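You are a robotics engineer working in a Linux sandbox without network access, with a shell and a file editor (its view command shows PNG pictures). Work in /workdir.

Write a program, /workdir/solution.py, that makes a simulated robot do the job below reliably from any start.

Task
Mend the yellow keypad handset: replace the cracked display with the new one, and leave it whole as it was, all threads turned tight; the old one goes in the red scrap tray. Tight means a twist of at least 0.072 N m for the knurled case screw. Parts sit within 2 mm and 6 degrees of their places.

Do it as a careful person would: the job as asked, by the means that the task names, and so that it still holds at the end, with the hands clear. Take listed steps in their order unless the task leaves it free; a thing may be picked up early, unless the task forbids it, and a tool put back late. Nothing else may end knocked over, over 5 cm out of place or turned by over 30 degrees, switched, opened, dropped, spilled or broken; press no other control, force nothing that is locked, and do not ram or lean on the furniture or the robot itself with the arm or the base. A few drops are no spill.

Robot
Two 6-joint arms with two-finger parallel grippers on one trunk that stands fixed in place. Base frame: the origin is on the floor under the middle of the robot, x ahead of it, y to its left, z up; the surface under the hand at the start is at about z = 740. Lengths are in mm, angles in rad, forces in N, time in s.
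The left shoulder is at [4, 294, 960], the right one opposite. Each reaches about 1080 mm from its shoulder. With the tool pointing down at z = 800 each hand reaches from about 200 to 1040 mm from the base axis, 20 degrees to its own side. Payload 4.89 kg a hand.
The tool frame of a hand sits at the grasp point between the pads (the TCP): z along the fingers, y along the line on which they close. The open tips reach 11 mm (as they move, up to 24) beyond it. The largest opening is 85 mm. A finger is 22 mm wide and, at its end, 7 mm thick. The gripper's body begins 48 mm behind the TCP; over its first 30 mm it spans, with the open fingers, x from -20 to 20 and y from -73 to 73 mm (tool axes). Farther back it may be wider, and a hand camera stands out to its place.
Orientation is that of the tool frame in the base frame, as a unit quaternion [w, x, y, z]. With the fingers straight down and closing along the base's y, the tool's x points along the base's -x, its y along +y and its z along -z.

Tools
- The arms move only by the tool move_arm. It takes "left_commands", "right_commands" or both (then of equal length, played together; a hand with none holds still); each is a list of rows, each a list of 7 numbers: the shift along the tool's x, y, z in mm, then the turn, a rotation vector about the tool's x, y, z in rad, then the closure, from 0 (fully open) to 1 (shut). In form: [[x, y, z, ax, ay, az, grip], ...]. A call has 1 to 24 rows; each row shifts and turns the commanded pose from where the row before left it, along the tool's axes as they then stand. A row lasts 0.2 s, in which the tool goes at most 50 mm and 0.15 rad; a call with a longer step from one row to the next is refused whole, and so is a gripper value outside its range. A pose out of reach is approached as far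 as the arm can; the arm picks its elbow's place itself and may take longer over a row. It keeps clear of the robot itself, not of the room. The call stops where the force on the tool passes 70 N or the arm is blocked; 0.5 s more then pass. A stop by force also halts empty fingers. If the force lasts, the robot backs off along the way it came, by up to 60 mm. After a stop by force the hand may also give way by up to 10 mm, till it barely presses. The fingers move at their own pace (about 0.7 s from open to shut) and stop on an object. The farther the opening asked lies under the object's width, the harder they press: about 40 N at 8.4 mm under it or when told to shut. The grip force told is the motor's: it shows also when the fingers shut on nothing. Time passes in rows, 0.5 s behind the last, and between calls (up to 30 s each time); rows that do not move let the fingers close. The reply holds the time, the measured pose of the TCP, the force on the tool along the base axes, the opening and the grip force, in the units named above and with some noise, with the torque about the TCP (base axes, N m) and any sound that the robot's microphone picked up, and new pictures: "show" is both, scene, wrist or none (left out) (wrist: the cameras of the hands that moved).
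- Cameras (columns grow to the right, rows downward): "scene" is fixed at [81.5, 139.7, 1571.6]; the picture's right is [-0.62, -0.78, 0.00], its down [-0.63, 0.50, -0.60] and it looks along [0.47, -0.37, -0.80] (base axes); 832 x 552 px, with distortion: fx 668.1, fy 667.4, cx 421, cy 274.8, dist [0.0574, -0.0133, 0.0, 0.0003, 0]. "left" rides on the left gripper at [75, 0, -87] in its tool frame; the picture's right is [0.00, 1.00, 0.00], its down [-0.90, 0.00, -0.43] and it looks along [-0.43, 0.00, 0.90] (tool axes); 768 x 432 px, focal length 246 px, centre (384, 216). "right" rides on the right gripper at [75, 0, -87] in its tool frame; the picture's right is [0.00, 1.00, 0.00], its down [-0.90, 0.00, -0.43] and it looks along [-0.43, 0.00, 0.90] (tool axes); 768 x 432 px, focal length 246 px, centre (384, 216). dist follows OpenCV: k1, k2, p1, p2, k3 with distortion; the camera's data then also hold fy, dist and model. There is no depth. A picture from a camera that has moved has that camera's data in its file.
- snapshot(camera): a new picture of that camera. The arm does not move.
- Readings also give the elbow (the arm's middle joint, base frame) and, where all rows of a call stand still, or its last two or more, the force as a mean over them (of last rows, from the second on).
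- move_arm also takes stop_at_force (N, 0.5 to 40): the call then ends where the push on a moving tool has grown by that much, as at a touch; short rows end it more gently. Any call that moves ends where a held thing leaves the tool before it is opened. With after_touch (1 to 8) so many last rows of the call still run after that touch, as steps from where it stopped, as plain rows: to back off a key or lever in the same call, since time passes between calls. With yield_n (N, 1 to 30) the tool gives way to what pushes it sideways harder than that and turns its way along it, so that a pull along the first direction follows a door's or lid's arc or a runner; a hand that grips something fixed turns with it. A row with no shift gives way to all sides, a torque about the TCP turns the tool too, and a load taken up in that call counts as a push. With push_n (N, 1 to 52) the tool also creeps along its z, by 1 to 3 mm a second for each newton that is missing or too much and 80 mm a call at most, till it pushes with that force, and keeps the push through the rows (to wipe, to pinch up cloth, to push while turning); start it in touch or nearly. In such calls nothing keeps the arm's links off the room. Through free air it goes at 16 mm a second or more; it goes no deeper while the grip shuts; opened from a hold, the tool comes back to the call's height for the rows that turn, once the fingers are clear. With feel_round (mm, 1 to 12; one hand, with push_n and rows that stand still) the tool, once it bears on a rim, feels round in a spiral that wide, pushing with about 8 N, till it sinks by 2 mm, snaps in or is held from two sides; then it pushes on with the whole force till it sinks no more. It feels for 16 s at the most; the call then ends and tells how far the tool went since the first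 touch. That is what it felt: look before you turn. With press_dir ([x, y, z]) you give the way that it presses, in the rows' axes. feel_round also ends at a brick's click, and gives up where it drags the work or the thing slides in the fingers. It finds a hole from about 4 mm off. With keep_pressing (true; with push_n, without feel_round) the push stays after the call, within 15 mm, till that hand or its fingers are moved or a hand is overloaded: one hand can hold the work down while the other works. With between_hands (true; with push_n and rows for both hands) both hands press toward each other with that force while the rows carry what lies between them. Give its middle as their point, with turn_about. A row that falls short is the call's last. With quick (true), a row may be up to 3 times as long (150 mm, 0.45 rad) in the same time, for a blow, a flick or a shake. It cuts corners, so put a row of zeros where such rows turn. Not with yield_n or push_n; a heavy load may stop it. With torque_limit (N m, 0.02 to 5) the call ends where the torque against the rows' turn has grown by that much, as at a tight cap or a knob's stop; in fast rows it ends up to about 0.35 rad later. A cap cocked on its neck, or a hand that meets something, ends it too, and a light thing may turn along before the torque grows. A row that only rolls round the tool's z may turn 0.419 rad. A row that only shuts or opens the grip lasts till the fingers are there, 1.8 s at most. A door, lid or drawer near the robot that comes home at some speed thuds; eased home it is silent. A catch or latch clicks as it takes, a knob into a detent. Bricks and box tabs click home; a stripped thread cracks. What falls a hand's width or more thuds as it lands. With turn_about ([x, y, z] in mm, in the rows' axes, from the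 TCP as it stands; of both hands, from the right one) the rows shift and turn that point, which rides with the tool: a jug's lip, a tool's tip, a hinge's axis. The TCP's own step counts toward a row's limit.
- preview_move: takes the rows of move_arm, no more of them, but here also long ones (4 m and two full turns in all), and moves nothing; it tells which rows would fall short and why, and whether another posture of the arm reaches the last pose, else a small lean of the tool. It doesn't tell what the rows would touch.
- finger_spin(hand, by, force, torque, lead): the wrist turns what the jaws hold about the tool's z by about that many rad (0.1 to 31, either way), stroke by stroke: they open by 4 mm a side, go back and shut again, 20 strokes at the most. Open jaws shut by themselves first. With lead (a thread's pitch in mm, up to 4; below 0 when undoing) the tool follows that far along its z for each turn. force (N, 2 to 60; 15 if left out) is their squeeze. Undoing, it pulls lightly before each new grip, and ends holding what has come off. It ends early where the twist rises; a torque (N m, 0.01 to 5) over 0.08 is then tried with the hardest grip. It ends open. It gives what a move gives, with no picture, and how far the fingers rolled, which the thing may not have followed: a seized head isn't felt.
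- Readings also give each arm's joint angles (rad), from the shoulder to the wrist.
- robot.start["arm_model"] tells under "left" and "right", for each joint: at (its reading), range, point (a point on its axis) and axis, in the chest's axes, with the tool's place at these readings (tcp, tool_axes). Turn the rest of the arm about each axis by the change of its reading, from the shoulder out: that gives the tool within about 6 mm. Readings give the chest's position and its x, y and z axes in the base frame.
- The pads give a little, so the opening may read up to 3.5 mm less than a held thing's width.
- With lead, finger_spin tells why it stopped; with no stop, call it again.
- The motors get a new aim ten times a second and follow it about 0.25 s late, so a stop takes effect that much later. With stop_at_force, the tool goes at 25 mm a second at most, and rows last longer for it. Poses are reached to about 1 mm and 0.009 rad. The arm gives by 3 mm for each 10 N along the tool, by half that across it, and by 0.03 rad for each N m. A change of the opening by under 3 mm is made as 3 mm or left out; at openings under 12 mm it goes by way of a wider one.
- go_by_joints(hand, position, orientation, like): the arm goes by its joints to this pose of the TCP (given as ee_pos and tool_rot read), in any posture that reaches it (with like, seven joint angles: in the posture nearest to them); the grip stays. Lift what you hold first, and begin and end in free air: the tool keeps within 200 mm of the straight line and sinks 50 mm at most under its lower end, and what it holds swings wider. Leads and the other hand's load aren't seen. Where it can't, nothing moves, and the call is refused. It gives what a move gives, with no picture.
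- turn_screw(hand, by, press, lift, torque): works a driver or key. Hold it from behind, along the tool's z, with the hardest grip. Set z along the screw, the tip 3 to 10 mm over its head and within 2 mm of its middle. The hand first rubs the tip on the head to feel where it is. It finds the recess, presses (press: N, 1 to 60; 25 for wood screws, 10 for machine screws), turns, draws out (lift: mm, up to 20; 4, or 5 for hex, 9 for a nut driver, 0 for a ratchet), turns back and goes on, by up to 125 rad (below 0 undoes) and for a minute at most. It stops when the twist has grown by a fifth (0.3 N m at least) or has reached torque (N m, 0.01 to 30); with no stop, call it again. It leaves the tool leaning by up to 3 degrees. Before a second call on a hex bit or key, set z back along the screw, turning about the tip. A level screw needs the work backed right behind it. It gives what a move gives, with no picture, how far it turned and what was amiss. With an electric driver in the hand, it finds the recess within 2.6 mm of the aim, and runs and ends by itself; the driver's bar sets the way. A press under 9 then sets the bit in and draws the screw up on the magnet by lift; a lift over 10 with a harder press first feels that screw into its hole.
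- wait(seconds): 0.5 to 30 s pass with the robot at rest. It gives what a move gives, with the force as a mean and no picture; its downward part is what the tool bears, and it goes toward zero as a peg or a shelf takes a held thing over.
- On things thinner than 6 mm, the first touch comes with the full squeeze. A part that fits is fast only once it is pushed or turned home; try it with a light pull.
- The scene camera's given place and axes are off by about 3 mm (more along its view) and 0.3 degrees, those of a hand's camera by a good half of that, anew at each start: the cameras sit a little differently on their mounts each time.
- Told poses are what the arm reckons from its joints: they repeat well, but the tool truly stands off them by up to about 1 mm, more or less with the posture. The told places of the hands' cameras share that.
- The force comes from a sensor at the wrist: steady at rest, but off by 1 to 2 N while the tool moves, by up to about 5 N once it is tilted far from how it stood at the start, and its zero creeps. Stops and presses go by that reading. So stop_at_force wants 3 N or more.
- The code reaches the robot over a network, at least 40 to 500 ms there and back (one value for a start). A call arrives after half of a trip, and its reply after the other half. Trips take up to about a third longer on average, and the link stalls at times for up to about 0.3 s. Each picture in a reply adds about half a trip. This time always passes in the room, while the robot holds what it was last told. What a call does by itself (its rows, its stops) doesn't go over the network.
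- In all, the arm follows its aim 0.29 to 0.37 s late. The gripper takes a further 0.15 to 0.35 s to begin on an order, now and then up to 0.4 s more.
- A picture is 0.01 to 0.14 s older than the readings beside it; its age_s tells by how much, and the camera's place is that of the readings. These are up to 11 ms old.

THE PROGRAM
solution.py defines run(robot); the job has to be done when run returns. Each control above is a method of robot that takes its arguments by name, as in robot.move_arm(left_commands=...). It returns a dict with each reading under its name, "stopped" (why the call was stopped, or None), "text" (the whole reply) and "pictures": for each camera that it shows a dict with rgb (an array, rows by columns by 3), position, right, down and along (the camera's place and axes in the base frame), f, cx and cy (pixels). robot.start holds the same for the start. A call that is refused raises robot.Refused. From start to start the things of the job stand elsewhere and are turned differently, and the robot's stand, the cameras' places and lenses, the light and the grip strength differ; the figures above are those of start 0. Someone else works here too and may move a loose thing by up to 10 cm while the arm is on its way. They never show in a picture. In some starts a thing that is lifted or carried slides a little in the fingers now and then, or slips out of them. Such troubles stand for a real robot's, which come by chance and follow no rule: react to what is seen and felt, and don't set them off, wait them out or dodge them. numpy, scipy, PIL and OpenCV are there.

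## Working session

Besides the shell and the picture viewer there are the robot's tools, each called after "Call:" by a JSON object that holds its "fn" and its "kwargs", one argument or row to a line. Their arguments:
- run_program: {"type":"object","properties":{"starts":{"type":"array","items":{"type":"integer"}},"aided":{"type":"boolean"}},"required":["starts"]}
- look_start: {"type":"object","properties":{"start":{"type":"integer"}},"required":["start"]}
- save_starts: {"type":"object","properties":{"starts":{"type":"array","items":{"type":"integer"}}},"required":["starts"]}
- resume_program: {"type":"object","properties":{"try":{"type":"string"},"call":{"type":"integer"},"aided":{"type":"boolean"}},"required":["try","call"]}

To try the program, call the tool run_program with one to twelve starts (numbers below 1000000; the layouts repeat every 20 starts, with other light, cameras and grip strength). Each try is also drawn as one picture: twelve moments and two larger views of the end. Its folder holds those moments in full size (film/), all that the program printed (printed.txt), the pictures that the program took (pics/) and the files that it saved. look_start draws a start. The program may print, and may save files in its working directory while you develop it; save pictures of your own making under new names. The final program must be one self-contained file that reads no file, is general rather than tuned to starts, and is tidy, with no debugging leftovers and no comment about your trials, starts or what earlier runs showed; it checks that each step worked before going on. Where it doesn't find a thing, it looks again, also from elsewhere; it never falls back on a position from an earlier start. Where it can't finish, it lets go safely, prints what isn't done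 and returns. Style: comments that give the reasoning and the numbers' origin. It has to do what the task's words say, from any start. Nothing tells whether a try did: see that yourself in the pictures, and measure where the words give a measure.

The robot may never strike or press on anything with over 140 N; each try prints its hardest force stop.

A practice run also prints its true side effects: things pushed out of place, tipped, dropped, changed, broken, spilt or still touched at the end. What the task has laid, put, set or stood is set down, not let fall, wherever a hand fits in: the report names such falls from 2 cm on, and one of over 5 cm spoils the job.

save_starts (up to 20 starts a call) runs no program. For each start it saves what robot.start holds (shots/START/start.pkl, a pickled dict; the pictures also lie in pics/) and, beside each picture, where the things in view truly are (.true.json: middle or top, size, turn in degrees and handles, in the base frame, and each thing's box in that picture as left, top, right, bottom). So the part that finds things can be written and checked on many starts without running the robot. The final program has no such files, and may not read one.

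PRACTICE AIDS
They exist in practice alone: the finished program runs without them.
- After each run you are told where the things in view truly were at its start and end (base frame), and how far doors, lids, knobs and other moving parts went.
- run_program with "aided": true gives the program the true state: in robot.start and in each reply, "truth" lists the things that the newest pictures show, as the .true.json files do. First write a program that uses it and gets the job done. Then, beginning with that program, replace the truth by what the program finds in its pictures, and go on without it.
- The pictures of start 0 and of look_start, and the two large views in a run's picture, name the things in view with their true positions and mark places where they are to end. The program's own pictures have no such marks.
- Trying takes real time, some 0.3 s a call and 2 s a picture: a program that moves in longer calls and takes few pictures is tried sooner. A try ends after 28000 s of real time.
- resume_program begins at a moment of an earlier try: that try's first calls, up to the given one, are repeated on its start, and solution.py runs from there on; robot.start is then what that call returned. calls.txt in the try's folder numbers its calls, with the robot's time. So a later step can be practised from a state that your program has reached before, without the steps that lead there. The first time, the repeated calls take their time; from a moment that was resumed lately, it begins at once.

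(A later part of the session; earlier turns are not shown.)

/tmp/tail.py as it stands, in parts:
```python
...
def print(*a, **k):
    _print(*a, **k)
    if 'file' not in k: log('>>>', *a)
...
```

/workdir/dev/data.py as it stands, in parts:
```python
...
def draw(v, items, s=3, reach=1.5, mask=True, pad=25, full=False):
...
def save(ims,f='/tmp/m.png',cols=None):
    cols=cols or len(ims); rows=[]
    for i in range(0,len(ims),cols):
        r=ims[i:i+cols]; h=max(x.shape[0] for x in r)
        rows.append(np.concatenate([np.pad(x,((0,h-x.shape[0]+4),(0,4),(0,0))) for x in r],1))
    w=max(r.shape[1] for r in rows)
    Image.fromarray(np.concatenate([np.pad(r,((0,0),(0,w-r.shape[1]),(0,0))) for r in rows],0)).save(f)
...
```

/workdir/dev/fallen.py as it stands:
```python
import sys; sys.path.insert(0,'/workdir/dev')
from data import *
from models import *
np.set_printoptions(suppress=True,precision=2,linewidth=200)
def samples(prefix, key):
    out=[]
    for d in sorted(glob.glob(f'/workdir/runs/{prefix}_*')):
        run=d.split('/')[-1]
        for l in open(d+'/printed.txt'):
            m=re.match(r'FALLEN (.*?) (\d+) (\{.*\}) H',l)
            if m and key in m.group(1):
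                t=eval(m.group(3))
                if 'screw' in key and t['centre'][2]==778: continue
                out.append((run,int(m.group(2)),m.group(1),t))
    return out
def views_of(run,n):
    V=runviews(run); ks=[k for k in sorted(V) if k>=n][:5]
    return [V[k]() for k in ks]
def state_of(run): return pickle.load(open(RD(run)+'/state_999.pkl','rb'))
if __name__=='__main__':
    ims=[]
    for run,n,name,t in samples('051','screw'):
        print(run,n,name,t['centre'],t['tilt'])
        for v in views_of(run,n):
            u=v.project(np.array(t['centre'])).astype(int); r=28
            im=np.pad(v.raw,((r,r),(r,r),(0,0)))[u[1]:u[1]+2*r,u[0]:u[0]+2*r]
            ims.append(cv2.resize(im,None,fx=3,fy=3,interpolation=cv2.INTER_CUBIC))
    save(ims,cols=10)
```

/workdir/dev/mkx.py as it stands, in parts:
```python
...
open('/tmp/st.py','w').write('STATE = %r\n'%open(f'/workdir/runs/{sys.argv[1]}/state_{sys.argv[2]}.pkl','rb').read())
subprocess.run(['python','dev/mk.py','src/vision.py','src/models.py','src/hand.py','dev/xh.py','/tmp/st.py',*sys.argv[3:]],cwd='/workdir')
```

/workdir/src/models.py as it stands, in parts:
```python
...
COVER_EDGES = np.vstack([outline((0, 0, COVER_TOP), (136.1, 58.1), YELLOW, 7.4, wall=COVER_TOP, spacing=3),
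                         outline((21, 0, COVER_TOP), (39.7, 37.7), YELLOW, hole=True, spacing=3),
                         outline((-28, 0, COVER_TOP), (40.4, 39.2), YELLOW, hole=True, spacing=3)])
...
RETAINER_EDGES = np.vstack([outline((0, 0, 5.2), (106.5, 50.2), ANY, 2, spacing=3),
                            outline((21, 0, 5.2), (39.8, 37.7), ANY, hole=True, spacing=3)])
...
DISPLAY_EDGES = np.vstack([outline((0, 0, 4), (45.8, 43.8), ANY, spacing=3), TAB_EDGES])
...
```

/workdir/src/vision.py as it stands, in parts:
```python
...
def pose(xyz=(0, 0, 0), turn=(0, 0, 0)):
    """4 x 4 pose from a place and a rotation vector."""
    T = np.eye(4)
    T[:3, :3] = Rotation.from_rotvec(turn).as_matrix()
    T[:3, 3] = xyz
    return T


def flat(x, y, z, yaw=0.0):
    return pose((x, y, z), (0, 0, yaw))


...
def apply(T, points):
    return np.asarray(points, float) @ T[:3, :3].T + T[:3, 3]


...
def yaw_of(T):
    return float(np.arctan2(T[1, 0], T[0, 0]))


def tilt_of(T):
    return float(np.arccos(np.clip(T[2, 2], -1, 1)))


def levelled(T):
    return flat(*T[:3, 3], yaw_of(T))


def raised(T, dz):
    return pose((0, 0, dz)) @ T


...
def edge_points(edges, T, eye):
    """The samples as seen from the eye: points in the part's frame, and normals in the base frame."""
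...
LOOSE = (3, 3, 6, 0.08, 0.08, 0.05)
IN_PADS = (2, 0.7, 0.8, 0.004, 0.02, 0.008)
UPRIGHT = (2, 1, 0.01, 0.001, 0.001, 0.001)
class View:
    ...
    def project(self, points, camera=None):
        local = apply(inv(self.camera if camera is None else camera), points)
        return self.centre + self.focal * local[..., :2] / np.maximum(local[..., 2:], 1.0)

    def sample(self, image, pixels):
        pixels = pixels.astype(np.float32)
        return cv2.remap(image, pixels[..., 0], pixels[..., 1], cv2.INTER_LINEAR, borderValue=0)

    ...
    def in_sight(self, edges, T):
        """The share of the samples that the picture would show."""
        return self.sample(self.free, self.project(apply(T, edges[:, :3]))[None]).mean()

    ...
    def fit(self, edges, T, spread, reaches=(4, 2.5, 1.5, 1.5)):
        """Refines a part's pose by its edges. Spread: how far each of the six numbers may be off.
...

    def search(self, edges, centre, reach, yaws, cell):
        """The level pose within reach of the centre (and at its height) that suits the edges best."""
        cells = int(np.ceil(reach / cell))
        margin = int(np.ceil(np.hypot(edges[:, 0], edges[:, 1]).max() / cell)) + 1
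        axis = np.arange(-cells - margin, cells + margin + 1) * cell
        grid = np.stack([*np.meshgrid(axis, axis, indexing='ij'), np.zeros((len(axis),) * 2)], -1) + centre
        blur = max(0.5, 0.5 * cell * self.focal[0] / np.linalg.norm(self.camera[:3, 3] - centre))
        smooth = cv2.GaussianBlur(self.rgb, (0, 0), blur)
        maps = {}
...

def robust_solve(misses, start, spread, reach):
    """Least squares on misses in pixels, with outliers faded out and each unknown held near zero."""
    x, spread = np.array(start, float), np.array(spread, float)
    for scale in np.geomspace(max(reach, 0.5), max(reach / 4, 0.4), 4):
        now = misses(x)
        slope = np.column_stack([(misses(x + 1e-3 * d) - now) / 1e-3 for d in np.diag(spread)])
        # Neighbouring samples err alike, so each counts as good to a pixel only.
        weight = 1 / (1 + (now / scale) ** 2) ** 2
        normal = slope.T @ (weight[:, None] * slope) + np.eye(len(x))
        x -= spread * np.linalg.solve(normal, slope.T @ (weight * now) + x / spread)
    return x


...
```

View /workdir/runs/052_start64/film.png

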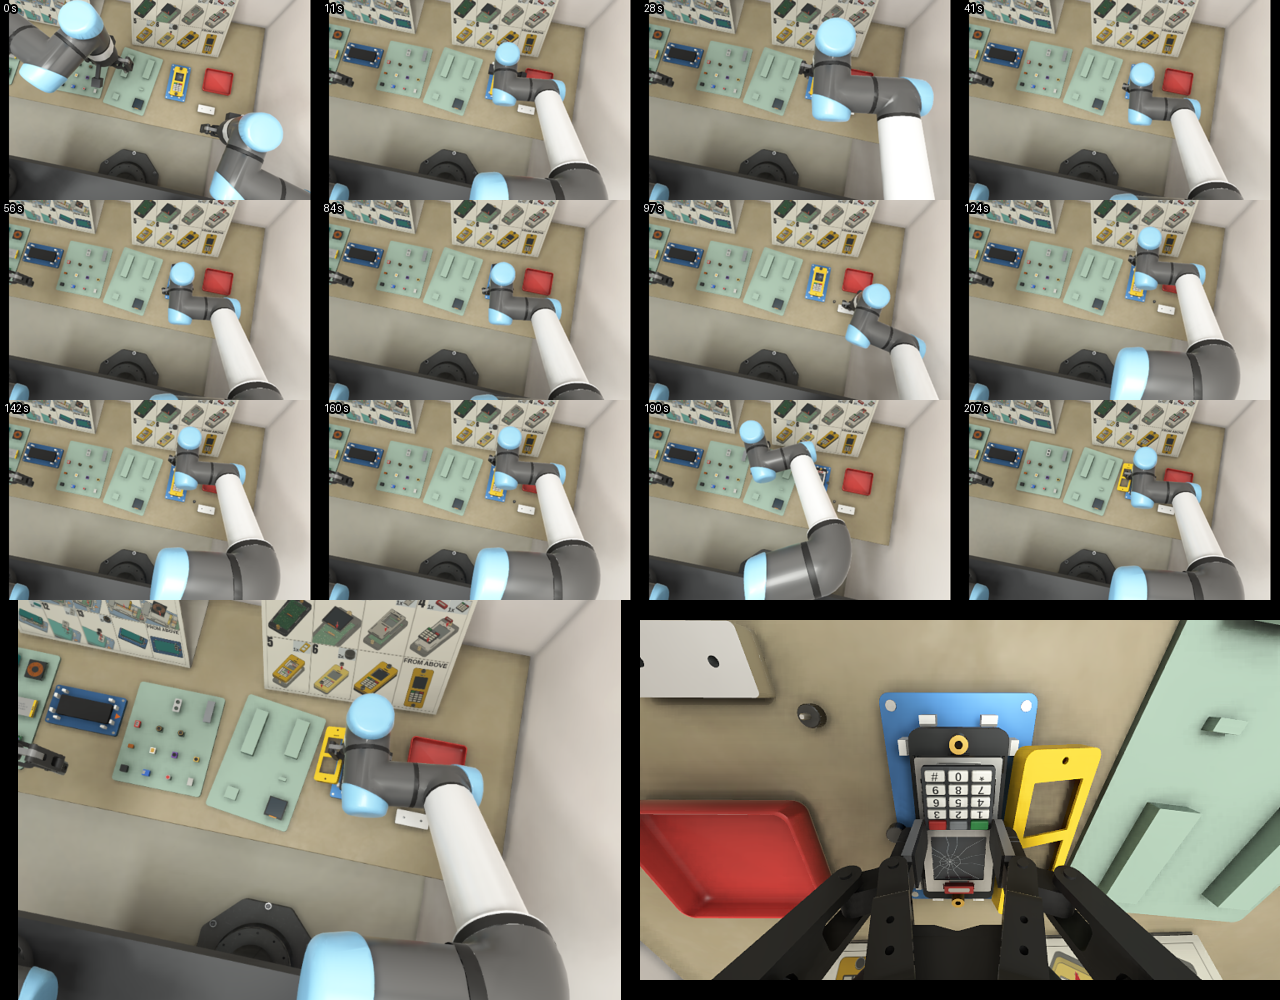

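```bash
cd /workdir; tail -42 runs/052_start64/debug.txt | cut -c1-210; echo; grep -n -B14 -A1 "fingers missed" runs/052_start61/debug.txt | cut -c1-250
```

```text
#42 t=124.0 unscrew<_run_code n=16 [696.10 -209.60 799.80 | 0 -3 3070] F=[0.0, -0.9, 3.0] Tz=-0.01 w=13.7 ff=34.7 q7=-2.951 
#43 t=128.4 unscrew<_run_code n=17 [696.00 -209.90 799.70 | -0 3 -2834] F=[0.2, -0.6, -0.5] Tz=0.0 w=22.0 ff=0.2 q7=2.951 
#44 t=132.9 unscrew<_run_code n=16 [695.90 -209.70 800.20 | 3 0 3064] F=[0.3, -1.2, -0.2] Tz=-0.02 w=13.7 ff=35.0 q7=-2.946 
#45 t=137.5 unscrew<_run_code n=17 [695.80 -209.80 800.30 | 3 3 -2828] F=[-0.2, -0.1, 0.0] Tz=0.01 w=22.4 ff=0.0 q7=2.948 
#46 t=142.0 unscrew<_run_code n=16 [695.90 -210.20 801.00 | 0 0 3068] F=[-1.0, -0.4, 2.8] Tz=0.01 w=13.7 ff=34.3 q7=-2.95 
#47 t=146.7 unscrew<_run_code n=17 [695.90 -210.40 800.70 | -3 6 -2830] F=[0.5, 0.1, 1.1] Tz=0.01 w=22.4 ff=0.0 q7=2.948 
#48 t=151.1 unscrew<_run_code n=16 [695.90 -210.20 801.50 | 6 -0 3068] F=[-2.6, -1.0, 1.1] Tz=-0.01 w=13.7 ff=35.3 q7=-2.951 
#49 t=155.8 unscrew<_run_code n=17 [696.10 -210.20 801.70 | 3 6 -2841] F=[0.4, 0.1, -0.3] Tz=0.01 w=22.0 ff=0.1 q7=2.957 
#50 t=160.2 unscrew<_run_code n=16 [696.10 -210.20 802.00 | 0 3 3070] F=[-0.1, -1.0, 0.9] Tz=0.0 w=13.7 ff=35.3 q7=-2.953 
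#51 t=162.3 unscrew<_run_code n=6 [696.00 -210.00 806.00 | 0 3 3072] F=[0.54, -0.83, -0.33] Tz=-0.01 w=13.7 ff=34.7 q7=-2.953 
#52 t=163.3 drop<_run_code n=1 [695.90 -210.20 812.10 | 0 3 3072] F=[0.4, -1.1, -0.6] Tz=0.0 w=13.7 ff=35.2 q7=-2.953 
#53 t=166.0 drop<_run_code n=9 [695.90 -210.30 812.10 | -2 -0 2] F=[0.5, -1.1, -0.3] Tz=0.0 w=13.7 ff=34.4 q7=0.115 
#54 t=169.3 drop<_run_code n=12 [534.90 -340.10 812.30 | 0 -4 4] F=[-0.29, -0.87, 0.21] Tz=0.0 w=20.0 ff=0.0 q7=-0.119 
#55 t=172.5 drop<_run_code n=8 [534.90 -339.80 861.80 | 0 -4 4] F=[-0.1, -0.85, 0.09] Tz=0.0 w=85.2 ff=0.0 q7=-0.119 
#56 t=174.3 survey_fallen n=5 [534.90 -340.40 982.20 | -2 4 -6] F=[0.2, -0.4, -0.7] Tz=0.0 w=85.2 ff=0.0 q7=-0.11 
#57 PIC survey_fallen<_run_code<_run_module_as_main
>>> LOST upper screw
#58 t=177.9 locate<pick n=10 [635.50 -209.60 811.50 | -2 4 -6] F=[-0.6, -0.5, -0.1] Tz=0.01 w=69.2 ff=0.1 q7=0.134 
#59 PIC look<look<locate<pick
      fit COVER_EDGES ['LEVEL'] [635.25 -209.76 761.99 | -0 0 -0] q=0.95 d=[0.08 0.19 -0.07 | -0 0 -2]
      fit COVER_EDGES ['LEVEL'] [635.17 -209.75 761.98 | 0 0 3141] q=0.53 d=[0.08 -0.00 -0.01 | 0 -0 -0]
#60 t=179.7 pick<_run_code n=3 [635.40 -209.90 791.80 | -2 4 -8] F=[0.4, -0.1, 0.9] Tz=0.01 w=69.2 ff=0.0 q7=0.136 
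#61 t=181.2 lower<pick n=3 [635.50 -209.70 783.90 | -2 4 -8] F=[-0.2, -1.1, -0.2] Tz=0.02 w=69.2 ff=0.0 q7=0.136 
#62 t=183.3 pick<_run_code n=1 [635.40 -209.70 784.00 | -2 4 -8] F=[-0.09, -1.28, -0.19] Tz=0.02 w=58.0 ff=34.7 q7=0.136 
#63 t=185.0 drop<_run_code n=4 [635.30 -209.80 801.00 | -2 4 -8] F=[0.5, -0.7, 0.1] Tz=0.0 w=58.0 ff=34.1 q7=0.136 
#64 t=186.0 drop<_run_code n=1 [635.40 -209.80 800.80 | -2 4 -8] F=[0.49, -0.72, -0.02] Tz=0.01 w=58.0 ff=34.5 q7=0.136 
#65 t=189.7 drop<_run_code n=14 [663.90 41.00 800.70 | 0 2 -124] F=[0.01, -0.58, -0.21] Tz=0.0 w=64.0 ff=0.0 q7=0.597 
#66 t=192.5 drop<_run_code n=8 [664.10 40.80 861.90 | 0 2 -124] F=[-0.25, -0.55, 0.08] Tz=0.0 w=85.2 ff=0.0 q7=0.597 
#67 t=194.4 survey_fallen n=5 [664.10 40.80 981.30 | 2 6 -6] F=[0.3, 0.3, -0.9] Tz=0.0 w=85.2 ff=0.0 q7=0.478 
#68 PIC survey_fallen<_run_code<_run_module_as_main
>>> LOST cover
#69 t=198.6 locate<pick n=12 [635.30 -210.10 812.70 | -2 -6 6] F=[0.3, 0.2, -0.3] Tz=0.0 w=61.2 ff=0.0 q7=0.126 
#70 PIC look<look<locate<pick
      fit RETAINER_EDGES ['LEVEL'] [635.49 -209.95 762.09 | -0 0 4] q=0.96 d=[0.32 -0.01 0.03 | -0 0 2]
      fit RETAINER_EDGES ['LEVEL'] [635.48 -209.95 762.12 | -0 -0 -3137] q=0.83 d=[0.01 -0.01 0.03 | 0 -0 0]
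#71 t=200.4 pick<_run_code n=3 [631.40 -209.80 793.20 | -4 4 4] F=[-0.4, -1.0, 0.1] Tz=0.01 w=61.2 ff=0.2 q7=0.129 
#72 t=201.8 lower<pick n=3 [631.50 -209.90 785.30 | -4 2 4] F=[-0.5, -1.0, 1.0] Tz=0.02 w=61.2 ff=0.3 q7=0.129 
#73 t=203.0 lower<pick n=2 [631.50 -210.00 785.10 | -2 2 4] F=[-0.1, -2.0, 1.6] Tz=0.01 w=61.2 ff=0.1 q7=0.127 
#74 t=204.3 lower<pick n=2 [631.50 -210.00 785.00 | -2 2 4] F=[-0.3, -1.8, 2.0] Tz=0.01 w=61.2 ff=0.4 q7=0.127 
#75 t=205.5 lower<pick n=2 [631.50 -210.00 785.00 | -2 2 4] F=[-0.5, -1.9, 2.0] Tz=0.01 w=61.2 ff=0.2 q7=0.127 
#76 t=207.3 pick<_run_code n=2 [631.80 -209.60 789.30 | -2 -0 4] F=[-1.1, -0.4, 8.8] Tz=-0.01 w=42.0 ff=2.5 q7=0.127 
>>> ended the fingers missed the retainer

204-#130 t=299.0 survey_fallen n=6 [759.80 -269.90 812.20 | 0 -2 0] F=[-0.1, -0.2, -0.3] Tz=0.0 w=85.1 ff=0.0 q7=0.023 
205-#131 PIC look<look<survey_fallen
206-      truth: new display 600,-132,752 y-4 t0; lay retainer 736,-345,740 y0 t12; keypad 708,-344,746 y0 t12; iece capsule 783,-345,748 y0 t12;  front cover 749,-183,740 y-1 t9; d case screw 630,-328,739 y47 t90; d case screw 735,-365,740 y78 t180;
207-#132 t=303.0 locate<pick n=10 [599.60 -132.80 813.30 | 2 2 -74] F=[0.0, -0.3, -0.2] Tz=-0.01 w=55.3 ff=0.0 q7=0.34 
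208-#133 PIC look<look<locate<pick
209-      truth: new display 600,-132,752 y-4 t0; lay retainer 736,-345,740 y0 t12; keypad 708,-344,746 y0 t12;  front cover 749,-183,740 y-1 t9; d case screw 630,-328,739 y47 t90; d case screw 735,-365,740 y78 t180; cked display 758,-270,763 y-3 t2;
210-      fit DISPLAY_EDGES ['LEVEL'] [600.21 -132.06 752.26 | -0 -0 -68] q=0.91 d=[0.41 0.84 0.00 | -0 -0 2]
211-      fit DISPLAY_EDGES ['LEVEL'] [600.54 -132.07 752.27 | -0 0 3074] q=0.62 d=[-0.33 -0.01 0.00 | 0 0 0]
212-#134 t=305.1 pick<_run_code n=3 [599.90 -131.50 782.90 | 2 2 -66] F=[-0.6, -0.1, 0.4] Tz=0.0 w=55.3 ff=0.1 q7=0.335 
213-#135 t=306.7 lower<pick n=3 [599.70 -131.90 775.30 | 2 2 -66] F=[-0.6, 0.1, 0.7] Tz=0.01 w=55.3 ff=0.1 q7=0.335 
214-#136 t=307.9 lower<pick n=2 [599.70 -131.90 775.20 | 2 2 -66] F=[-0.5, 0.5, 0.3] Tz=0.0 w=55.3 ff=0.1 q7=0.335 
215-#137 t=309.2 lower<pick n=2 [599.70 -131.70 774.10 | 2 2 -66] F=[0.1, -0.3, 0.7] Tz=0.01 w=55.3 ff=0.1 q7=0.335 
216-#138 t=310.5 lower<pick n=2 [599.70 -131.70 775.30 | 2 2 -66] F=[-0.2, -0.5, 0.0] Tz=-0.01 w=55.3 ff=0.0 q7=0.335 
217-#139 t=312.5 pick<_run_code n=2 [599.60 -131.80 778.90 | 4 -0 -66] F=[-1.2, -0.4, 4.3] Tz=-0.01 w=35.1 ff=0.2 q7=0.335 
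218:>>> ended the fingers missed the new display
```

```bash
cd /workdir; cp -r src src_bak_052; python - <<'EOF'
import re
s=open('src/vision.py').read()
a=s.index('    def search(self'); b=s.index('def robust_solve')
new='''    def search(self, edges, poses, reach, cell):
        """Slides each of the poses, which share one place, to where it suits the edges best. The best come first."""
        centre = poses[0][:3, 3]
        cells = int(np.ceil(reach / cell))
        margin = int(np.ceil(np.linalg.norm(edges[:, :3], axis=1).max() / cell)) + 1
        axis = np.arange(-cells - margin, cells + margin + 1) * cell
        grid = np.stack([*np.meshgrid(axis, axis, indexing='ij'), np.zeros((len(axis),) * 2)], -1) + centre
        blur = max(0.5, 0.5 * cell * self.focal[0] / np.linalg.norm(self.camera[:3, 3] - centre))
        smooth = cv2.GaussianBlur(self.rgb, (0, 0), blur)
        maps = {}

        def slopes(level, colour):
            """Unit gradients of a top view at that level, as complex numbers; faint ones count for less."""
            if (level, colour) not in maps:
                pixels = self.project(grid + (0, 0, level * cell))
                gx, gy = np.gradient(cv2.GaussianBlur(self.sample(smooth, pixels), (0, 0), 0.8), axis=(0, 1))
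                slope = gx + 1j * gy
                # Squaring doubles the angle, which drops an edge's sign.
                slope = slope @ np.float32(colour) if any(colour) else np.mean(slope ** 2, 2)
                faint = 0.02 if any(colour) else 0.02 ** 2
                maps[level, colour] = slope * (self.sample(self.free, pixels) > 0.99) / (np.abs(slope) + faint)
            return maps[level, colour]

        ranking, size = [], 2 * cells + 1
        colours = [tuple(colour) for colour in edges[:, 5:8]]
        for T in poses:
            points, normals = edge_points(edges, T, self.camera[:3, 3])
            places = np.round((apply(T, points) - centre) / cell).astype(int) + (margin, margin, 0)
            score = np.zeros((size, size), np.float32)
            for (i, j, level), normal, colour in zip(places, normals, colours):
                inward = complex(-normal[0], normal[1]) ** (1 if any(colour) else 2)
                score += (inward * slopes(level, colour)[i:i + size, j:j + size]).real
            i, j = np.unravel_index(score.argmax(), score.shape)
            ranking.append((score[i, j], flat((i - cells) * cell, (j - cells) * cell, 0) @ T))
        return [T for _, T in sorted(ranking, key=lambda entry: -entry[0])]

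    def find(self, edges, near, reach, period):
        """A level thing's pose: searches coarsely through all turns that look different, then finely."""
        size = np.hypot(edges[:, 0], edges[:, 1]).max()
        cell = np.clip(min(reach / 30, size / 8), 1, 3)
        # One step of the turn moves the farthest edge by two cells.
        step = 2 * cell / size
        turns = np.arange(-period / 2, period / 2, step) if period else np.zeros(1)
        T = self.search(edges, [levelled(near) @ flat(0, 0, 0, turn) for turn in turns], reach, cell)[0]
        turns = step * np.linspace(-0.75, 0.75, 7) if period else turns
        return self.search(edges, [T @ flat(0, 0, 0, turn) for turn in turns], 2 * cell, max(cell / 3, 0.7))[0]

    def find_leaning(self, edges, near, reach):
        """The likeliest poses of a flat part that has fallen onto the bench at near, or onto what stands there.

        A fall from the hand's height turns a part by less than 0.6 rad, and leaves no edge more
        than 36 mm above the opposite one.
        """
        half, cell = np.abs(edges[:, :2]).max(0), 2.5
        step = 2 * cell / np.hypot(*half)
        rises = [[rise for rise in range(-18, 19, 6) if abs(rise) < 0.7 * h] for h in half]
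        poses = [raised(near, floor + abs(dx) + abs(dy)) @ flat(0, 0, 0, turn)
                 @ pose(turn=(np.arcsin(dy / half[1]), np.arcsin(dx / half[0]), 0))
                 for floor in (1, 11, 21) for dx in rises[0] for dy in rises[1] if floor + abs(dx) + abs(dy) < 28
                 for turn in step * np.arange(-(0.6 // step), 0.6 // step + 1)]
        return self.search(edges[::len(edges) // 70 + 1], poses, reach, cell)[:12]


'''
s=s[:a]+new+s[b:]
s=s.replace("IN_PADS = ","LEANING = (5, 5, 8, 0.2, 0.2, 0.1)\nIN_PADS = ")
open('src/vision.py','w').write(s)
EOF
cat > dev/t_lean.py <<'EOF'
from fallen import *
import time
from multiprocessing import Pool
E={'cover':COVER_EDGES,'retainer':RETAINER_EDGES,'cracked display':DISPLAY_EDGES,'new display':DISPLAY_EDGES}
HZ={'cover':5.75,'retainer':2.9,'cracked display':2,'new display':2}
def one(a):
    run,n,name,t=a
    vs=views_of(run,n); S=state_of(run); b=S['bench']; c=np.array(t['centre']); e=E[name]
    out=[];ims=[]
    for k in (1,4):
        v=vs[k]; t0=time.time()
        near=flat(c[0]+10,c[1]-15,b,0) if k==4 else flat(*v.tool[:2,3],b,0)
        reach=40 if k==4 else 130
        if k==1 and np.abs(near[:2,3]-c[:2]).max()>125: near=flat(c[0]+10,c[1]+60,b,0)
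        P=v.find_leaning(e,near,reach); t1=time.time()
        R=[v.fit(e,T,LEANING,(7,4,2.5,1.5,1.5)) for T in P]
        i=int(np.argmax([q for _,q in R])); T,q=R[i]
        d=apply(T,(0,0,HZ[name]))-c
        out.append('[v%d #%d q=%.2f sight %.2f d=%s tilt %.0f yaw %.0f %.1f+%.1fs]'%(k,i,q,v.in_sight(e,T),d.round(1),np.degrees(tilt_of(T)),np.degrees(yaw_of(T)),t1-t0,time.time()-t1))
        im=draw(v,[(e,T)],s=2,pad=15); ims.append(im[:330,:330])
    return '%s %s tilt %d yaw %d '%(run[-2:],name[:8],t['tilt'],t['yaw']+90)+' '.join(out),ims
if __name__=='__main__':
    A=[s for key in sys.argv[2:] for s in samples(sys.argv[1],key)]
    ims=[]
    for txt,im in Pool(4).map(one,A): print(txt); ims+=im
    save(ims,cols=6)
EOF
nproc; cd dev; OMP_NUM_THREADS=1 python t_lean.py 052 cover retainer display
```

```text
2
60 cover tilt 2 yaw 11 [v1 #0 q=0.98 sight 1.00 d=[1.1 0.6 1.9] tilt 2 yaw 11 1.6+0.4s] [v4 #0 q=1.00 sight 1.00 d=[1.1 0.7 1.6] tilt 2 yaw 11 0.8+0.3s]
61 cover tilt 9 yaw -1 [v1 #0 q=0.93 sight 1.00 d=[ 0.3 -0.4 -0.1] tilt 9 yaw -1 1.7+0.4s] [v4 #2 q=0.97 sight 1.00 d=[ 0.4 -0.1 -0.2] tilt 9 yaw -1 0.8+0.4s]
62 cover tilt 11 yaw -5 [v1 #0 q=1.00 sight 0.98 d=[ 0.5 -0.4  0.2] tilt 11 yaw -5 1.6+0.4s] [v4 #0 q=1.00 sight 1.00 d=[0.4 0.1 0.1] tilt 11 yaw -5 0.8+0.3s]
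63 cover tilt 11 yaw 3 [v1 #0 q=0.80 sight 0.94 d=[ 0.1  0.1 -0.2] tilt 11 yaw 4 1.3+0.3s] [v4 #0 q=1.00 sight 1.00 d=[0.3 0.1 0.1] tilt 11 yaw 4 0.9+0.4s]
66 cover tilt 9 yaw -2 [v1 #0 q=0.92 sight 1.00 d=[ 0.8 -0.4 -0.6] tilt 9 yaw -1 1.7+0.4s] [v4 #11 q=0.99 sight 1.00 d=[ 0.5 -0.5 -0.5] tilt 8 yaw -2 0.8+0.4s]
67 cover tilt 20 yaw 8 [v1 #0 q=0.88 sight 1.00 d=[-0.4 -1.1 -0.6] tilt 20 yaw 8 1.9+0.3s] [v4 #0 q=0.99 sight 1.00 d=[ 0.2 -0.6 -1.7] tilt 19 yaw 8 0.8+0.4s]
68 cover tilt 0 yaw 1 [v1 #0 q=0.86 sight 1.00 d=[-0.5  0.2 -0.4] tilt 0 yaw 1 1.7+0.4s] [v4 #0 q=1.00 sight 1.00 d=[ 0.2  0.3 -0.5] tilt 0 yaw 1 0.8+0.4s]
69 cover tilt 8 yaw -2 [v1 #1 q=1.00 sight 1.00 d=[-0.8 -0.5 -0.6] tilt 8 yaw -2 1.8+0.4s] [v4 #0 q=0.99 sight 1.00 d=[-0.5 -0.2 -0.4] tilt 8 yaw -2 0.8+0.4s]
71 cover tilt 10 yaw -2 [v1 #0 q=0.99 sight 0.96 d=[-0.  -0.4 -0.3] tilt 10 yaw -3 1.8+0.4s] [v4 #0 q=0.99 sight 1.00 d=[ 0.6 -0.3 -0. ] tilt 10 yaw -3 0.9+0.4s]
60 retainer tilt 26 yaw 0 [v1 #11 q=0.75 sight 0.97 d=[ 4.5  0.1 -0.1] tilt 11 yaw -0 1.3+0.3s] [v4 #3 q=0.65 sight 1.00 d=[ 7.1  0.3 -8.1] tilt 20 yaw -1 0.6+0.3s]
61 retainer tilt 12 yaw 0 [v1 #0 q=0.94 sight 1.00 d=[ 0.3 -0.3  0.2] tilt 12 yaw -0 1.3+0.3s] [v4 #2 q=0.97 sight 1.00 d=[ 0.3 -0.3  0.2] tilt 12 yaw -0 0.6+0.3s]
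62 retainer tilt 24 yaw 0 [v1 #8 q=0.88 sight 1.00 d=[-0.2 -0.1 -0.5] tilt 21 yaw -0 1.3+0.3s] [v4 #4 q=0.69 sight 1.00 d=[ 4.2  0.  -6.4] tilt 18 yaw -0 0.6+0.3s]
63 retainer tilt 11 yaw 0 [v1 #0 q=0.96 sight 1.00 d=[ 0.   0.6 -1. ] tilt 11 yaw -0 1.1+0.3s] [v4 #1 q=0.96 sight 1.00 d=[ 0.3  0.3 -1.1] tilt 11 yaw -0 0.6+0.3s]
66 retainer tilt 3 yaw 1 [v1 #0 q=0.94 sight 0.91 d=[ 0.3  0.7 -1. ] tilt 3 yaw 1 1.4+0.2s] [v4 #0 q=0.98 sight 1.00 d=[ 0.3  0.3 -0.1] tilt 3 yaw 1 0.6+0.3s]
67 retainer tilt 15 yaw 10 [v1 #8 q=0.94 sight 1.00 d=[-0.  -0.5 -1.5] tilt 14 yaw 10 1.3+0.3s] [v4 #1 q=0.94 sight 1.00 d=[-0.4 -0.7 -0.6] tilt 14 yaw 10 0.6+0.3s]
68 retainer tilt 11 yaw -5 [v1 #1 q=0.97 sight 1.00 d=[ 0.3  0.2 -0.1] tilt 11 yaw -5 1.4+0.3s] [v4 #1 q=0.94 sight 1.00 d=[ 0.5  0.2 -0.4] tilt 11 yaw -5 0.6+0.3s]
69 retainer tilt 4 yaw -2 [v1 #6 q=1.00 sight 0.91 d=[ 0.4  0.4 -1.2] tilt 5 yaw -2 1.3+0.3s] [v4 #0 q=0.97 sight 1.00 d=[ 0.3 -0.1 -0.9] tilt 4 yaw -2 0.6+0.3s]
71 retainer tilt 5 yaw -1 [v1 #2 q=1.00 sight 0.88 d=[ 0.1 -0.1  0.4] tilt 5 yaw -1 1.3+0.3s] [v4 #1 q=0.96 sight 1.00 d=[ 0.2 -0.2  0.5] tilt 5 yaw -1 0.6+0.3s]
60 cracked  tilt 2 yaw 0 [v1 #3 q=0.89 sight 1.00 d=[ 2.5  8.2 -7.9] tilt 1 yaw 0 0.6+0.2s] [v4 #9 q=0.84 sight 1.00 d=[ 0.8 -0.1  1.5] tilt 2 yaw 0 0.3+0.3s]
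60 new disp tilt 17 yaw -2 [v1 #5 q=0.70 sight 1.00 d=[114.2 -48.5  17.4] tilt 2 yaw 12 0.6+0.3s] [v4 #0 q=0.99 sight 1.00 d=[1.3 0.2 0.6] tilt 16 yaw -2 0.3+0.3s]
61 cracked  tilt 2 yaw -3 [v1 #2 q=0.71 sight 1.00 d=[ 4.4 73.2 -2.2] tilt 2 yaw -3 0.6+0.3s] [v4 #0 q=0.88 sight 1.00 d=[ 0.5  0.7 -0. ] tilt 3 yaw -2 0.3+0.3s]
62 cracked  tilt 11 yaw -1 [v1 #2 q=0.94 sight 1.00 d=[ 0.6  2.8 -3. ] tilt 5 yaw -3 0.6+0.3s] [v4 #7 q=0.98 sight 1.00 d=[-0.6 -0.8  1. ] tilt 12 yaw -0 0.3+0.3s]
62 new disp tilt 9 yaw 13 [v1 #7 q=0.85 sight 1.00 d=[-1.  -6.4 11.1] tilt 14 yaw 11 0.6+0.2s] [v4 #5 q=0.91 sight 1.00 d=[ 0.5 -0.7  0.5] tilt 10 yaw 12 0.3+0.2s]
63 cracked  tilt 12 yaw -7 [v1 #1 q=0.88 sight 1.00 d=[-0.4 -0.8  1.1] tilt 14 yaw -7 0.6+0.3s] [v4 #0 q=0.91 sight 1.00 d=[ 0.3  0.5 -0.5] tilt 12 yaw -8 0.3+0.3s]
63 new disp tilt 12 yaw -11 [v1 #0 q=0.95 sight 1.00 d=[-0.3 -0.4 -0. ] tilt 9 yaw -11 0.6+0.3s] [v4 #0 q=0.93 sight 1.00 d=[ 0.2  0.5 -0.6] tilt 12 yaw -10 0.3+0.3s]
67 cracked  tilt 17 yaw 1 [v1 #4 q=0.97 sight 1.00 d=[ 0.9  3.8 -4.7] tilt 12 yaw -4 0.3+0.1s] [v4 #0 q=0.97 sight 1.00 d=[ 0.1  0.1 -4.1] tilt 14 yaw -0 0.1+0.1s]
67 new disp tilt 18 yaw -2 [v1 #2 q=0.99 sight 1.00 d=[-2.5  4.3 -9.7] tilt 16 yaw -3 0.6+0.2s] [v4 #0 q=0.93 sight 1.00 d=[-1.2 -0.5 -0.5] tilt 17 yaw -2 0.3+0.3s]
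68 cracked  tilt 21 yaw -25 [v1 #1 q=0.97 sight 1.00 d=[-0.4 -0.5  1.2] tilt 22 yaw -21 0.3+0.1s] [v4 #0 q=0.90 sight 1.00 d=[ 2.   0.1 -4.7] tilt 18 yaw -22 0.1+0.1s]
68 new disp tilt 8 yaw 1 [v1 #0 q=0.72 sight 1.00 d=[107.7   5.9  21.4] tilt 3 yaw 1 0.6+0.3s] [v4 #1 q=0.92 sight 1.00 d=[ 0.5 -0.7  0.5] tilt 9 yaw 0 0.3+0.3s]
```

View /tmp/m.png

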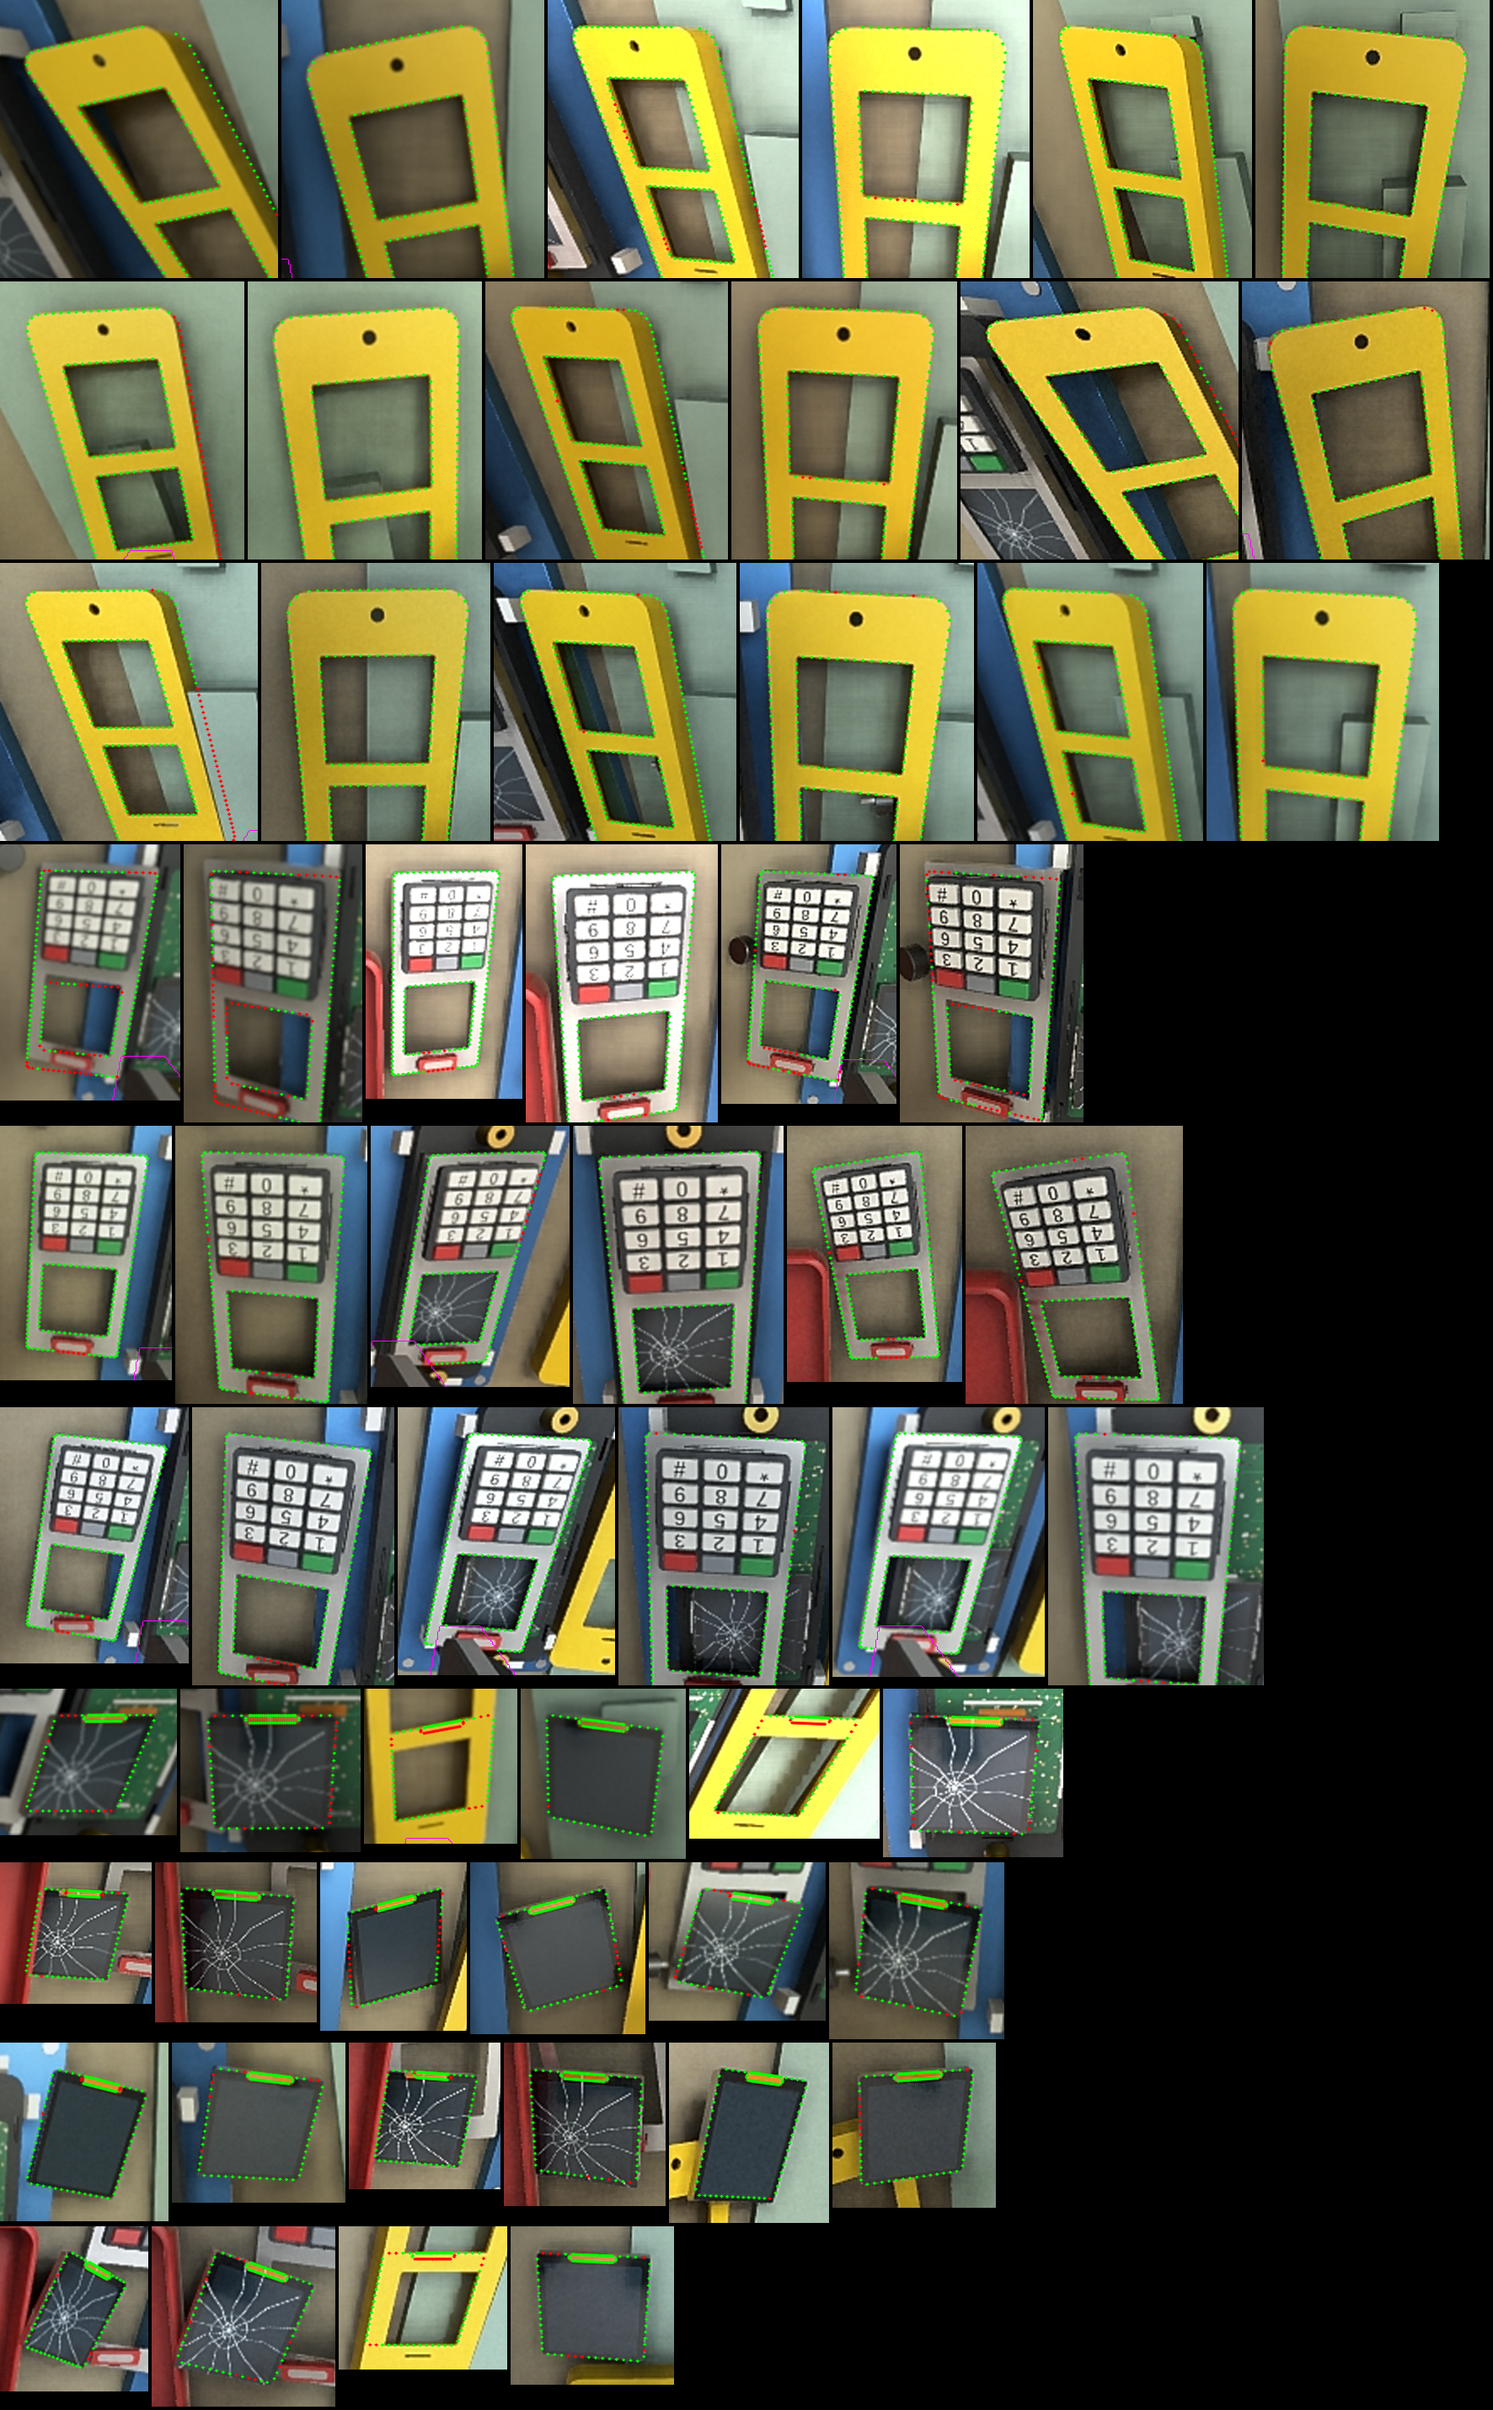

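```bash
cd /workdir/dev; sed -i "s/if 'screw' in key and t\['centre'\]\[2\]==778: continue/if 'screw' in key and (t['centre'][2]==778 or t['centre'][2]<700): continue/" fallen.py; OMP_NUM_THREADS=1 python t_screw.py 052 2>&1 | cut -c1-220
```

```text
052_start60 lower screw [ 445. -326.  757.] 48 far 0.51 [ 447.   -328.    756.26] near 0.51 [ 445.7  -328.3   757.26] -> [ 446.69 -325.82  759.73] tilt 78 az -127 share 0.64 shank 0.051 0.046  0.3s
052_start60 upper screw [ 479. -303.  747.] 0 far 0.54 [ 445.   -327.    762.26] near 0.48 [ 453.8  -331.9   743.26] -> [ 449.68 -333.24  745.35] tilt 139 az 73 share 0.42 shank 0.036 0.005  0.3s
052_start61 lower screw [ 630. -328.  747.] 90 far 0.52 [ 670.   -286.    755.26] near 0.45 [ 630.   -332.4   746.26] -> [ 629.97 -328.17  746.92] tilt 90 az -135 share 0.92 shank 0.216 0.014  0.3s
052_start61 upper screw [ 735. -365.  747.] 180 far 0.54 [ 629.   -331.    744.26] near 0.28 [ 728.7  -390.4   756.26] -> [ 729.53 -383.95  756.84] tilt 71 az -72 share 0.31 shank 0.000 0.008  0.3s
052_start62 lower screw [ 557. -334.  747.] 90 far 0.5 [ 561.   -334.    744.16] near 0.51 [ 560.5  -332.8   746.16] -> [ 557.36 -334.28  746.82] tilt 89 az 60 share 0.84 shank 0.022 0.307  0.3s
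052_start62 upper screw [ 669. -321.  747.] 0 far 0.58 [ 561.   -333.    744.16] near 0.40 [ 671.1  -323.3   742.16] -> [ 669.68 -320.82  746.54] tilt 7 az -96 share 0.85 shank 0.002 0.015  0.3s
052_start63 lower screw [ 563. -299.  747.] 90 far 0.51 [ 569.   -235.    754.66] near 0.48 [ 564.4  -297.1   743.66] -> [ 562.41 -299.21  746.01] tilt 89 az 95 share 0.67 shank 0.303 0.040  0.3s
052_start63 upper screw [ 673. -210.  774.] 107 far 0.47 [ 643.   -222.    767.66] near 0.49 [ 670.2  -208.1   755.66] -> [ 670.32 -203.92  757.19] tilt 109 az -100 share 0.35 shank 0.047 0.024  0.3s
052_start66 lower screw [ 544. -444.  759.] 90 far 0.55 [ 594.   -340.    755.16] near 0.49 [ 542.6  -448.4   756.16] -> [ 544.57 -443.5   759.28] tilt 89 az -99 share 0.72 shank 0.037 0.389  0.3s
052_start66 upper screw [ 629. -397.  747.] 90 far 0.48 [ 591.   -339.    755.16] near 0.45 [ 631.8  -402.1   744.16] -> [ 628.94 -396.73  747.21] tilt 93 az -83 share 0.71 shank 0.010 0.457  0.3s
052_start67 lower screw [ 726. -315.  747.] 90 far 0.48 [ 724.   -315.    743.16] near 0.51 [ 723.9  -315.2   741.16] -> [ 725.39 -315.3   746.59] tilt 90 az 170 share 0.62 shank 0.160 0.000  0.3s
052_start67 upper screw [ 615. -316.  747.] 90 far 0.63 [ 721.   -316.    743.16] near 0.49 [ 617.8  -315.5   745.16] -> [ 614.25 -316.7   745.98] tilt 89 az 51 share 0.87 shank 0.023 0.359  0.3s
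052_start68 lower screw [ 652. -339.  747.] 90 far 0.52 [ 644.   -239.    755.16] near 0.31 [ 656.2  -336.4   742.16] -> [ 652.14 -339.75  747.89] tilt 94 az 19 share 0.62 shank 0.345 0.016  0.3s
052_start68 upper screw [ 583. -315.  747.] 90 far 0.42 [ 615.   -201.    755.16] near 0.43 [ 578.8  -317.3   748.16] -> [ 583.82 -315.44  746.67] tilt 88 az -91 share 0.63 shank 0.009 0.181  0.3s
052_start69 lower screw [ 543. -351.  759.] 90 far 0.55 [ 569.   -235.    754.66] near 0.48 [ 540.9  -354.7   755.66] -> [ 542.84 -350.75  758.39] tilt 92 az -89 share 0.83 shank 0.034 0.383  0.3s
052_start69 upper screw [ 667. -235.  780.] 180 far 0.43 [ 793.   -231.    767.66] near 0.52 [ 640.4  -221.9   767.66] -> [ 643.84 -219.69  769.28] tilt 91 az -90 share 0.38 shank 0.006 0.022  0.3s
052_start70 lower screw [ 572. -281.  780.] 90 far 0.46 [ 570.   -285.    777.86] near 0.46 [ 572.   -284.7   777.86] -> [ 571.95 -280.48  779.33] tilt 88 az -84 share 0.65 shank 0.027 0.322  0.3s
052_start71 lower screw [ 573. -215.  780.] 0 far 0.5 [ 573.   -217.    778.06] near 0.52 [ 573.   -216.6   780.06] -> [ 573.15 -214.26  779.83] tilt 19 az -97 share 0.75 shank 0.019 0.023  0.3s
052_start71 upper screw [ 571. -310.  747.] 0 far 0.56 [ 789.   -322.    768.06] near 0.45 [ 573.1  -313.    744.06] -> [ 571.31 -308.95  746.39] tilt 21 az -79 share 0.81 shank 0.010 0.029  0.3s
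```

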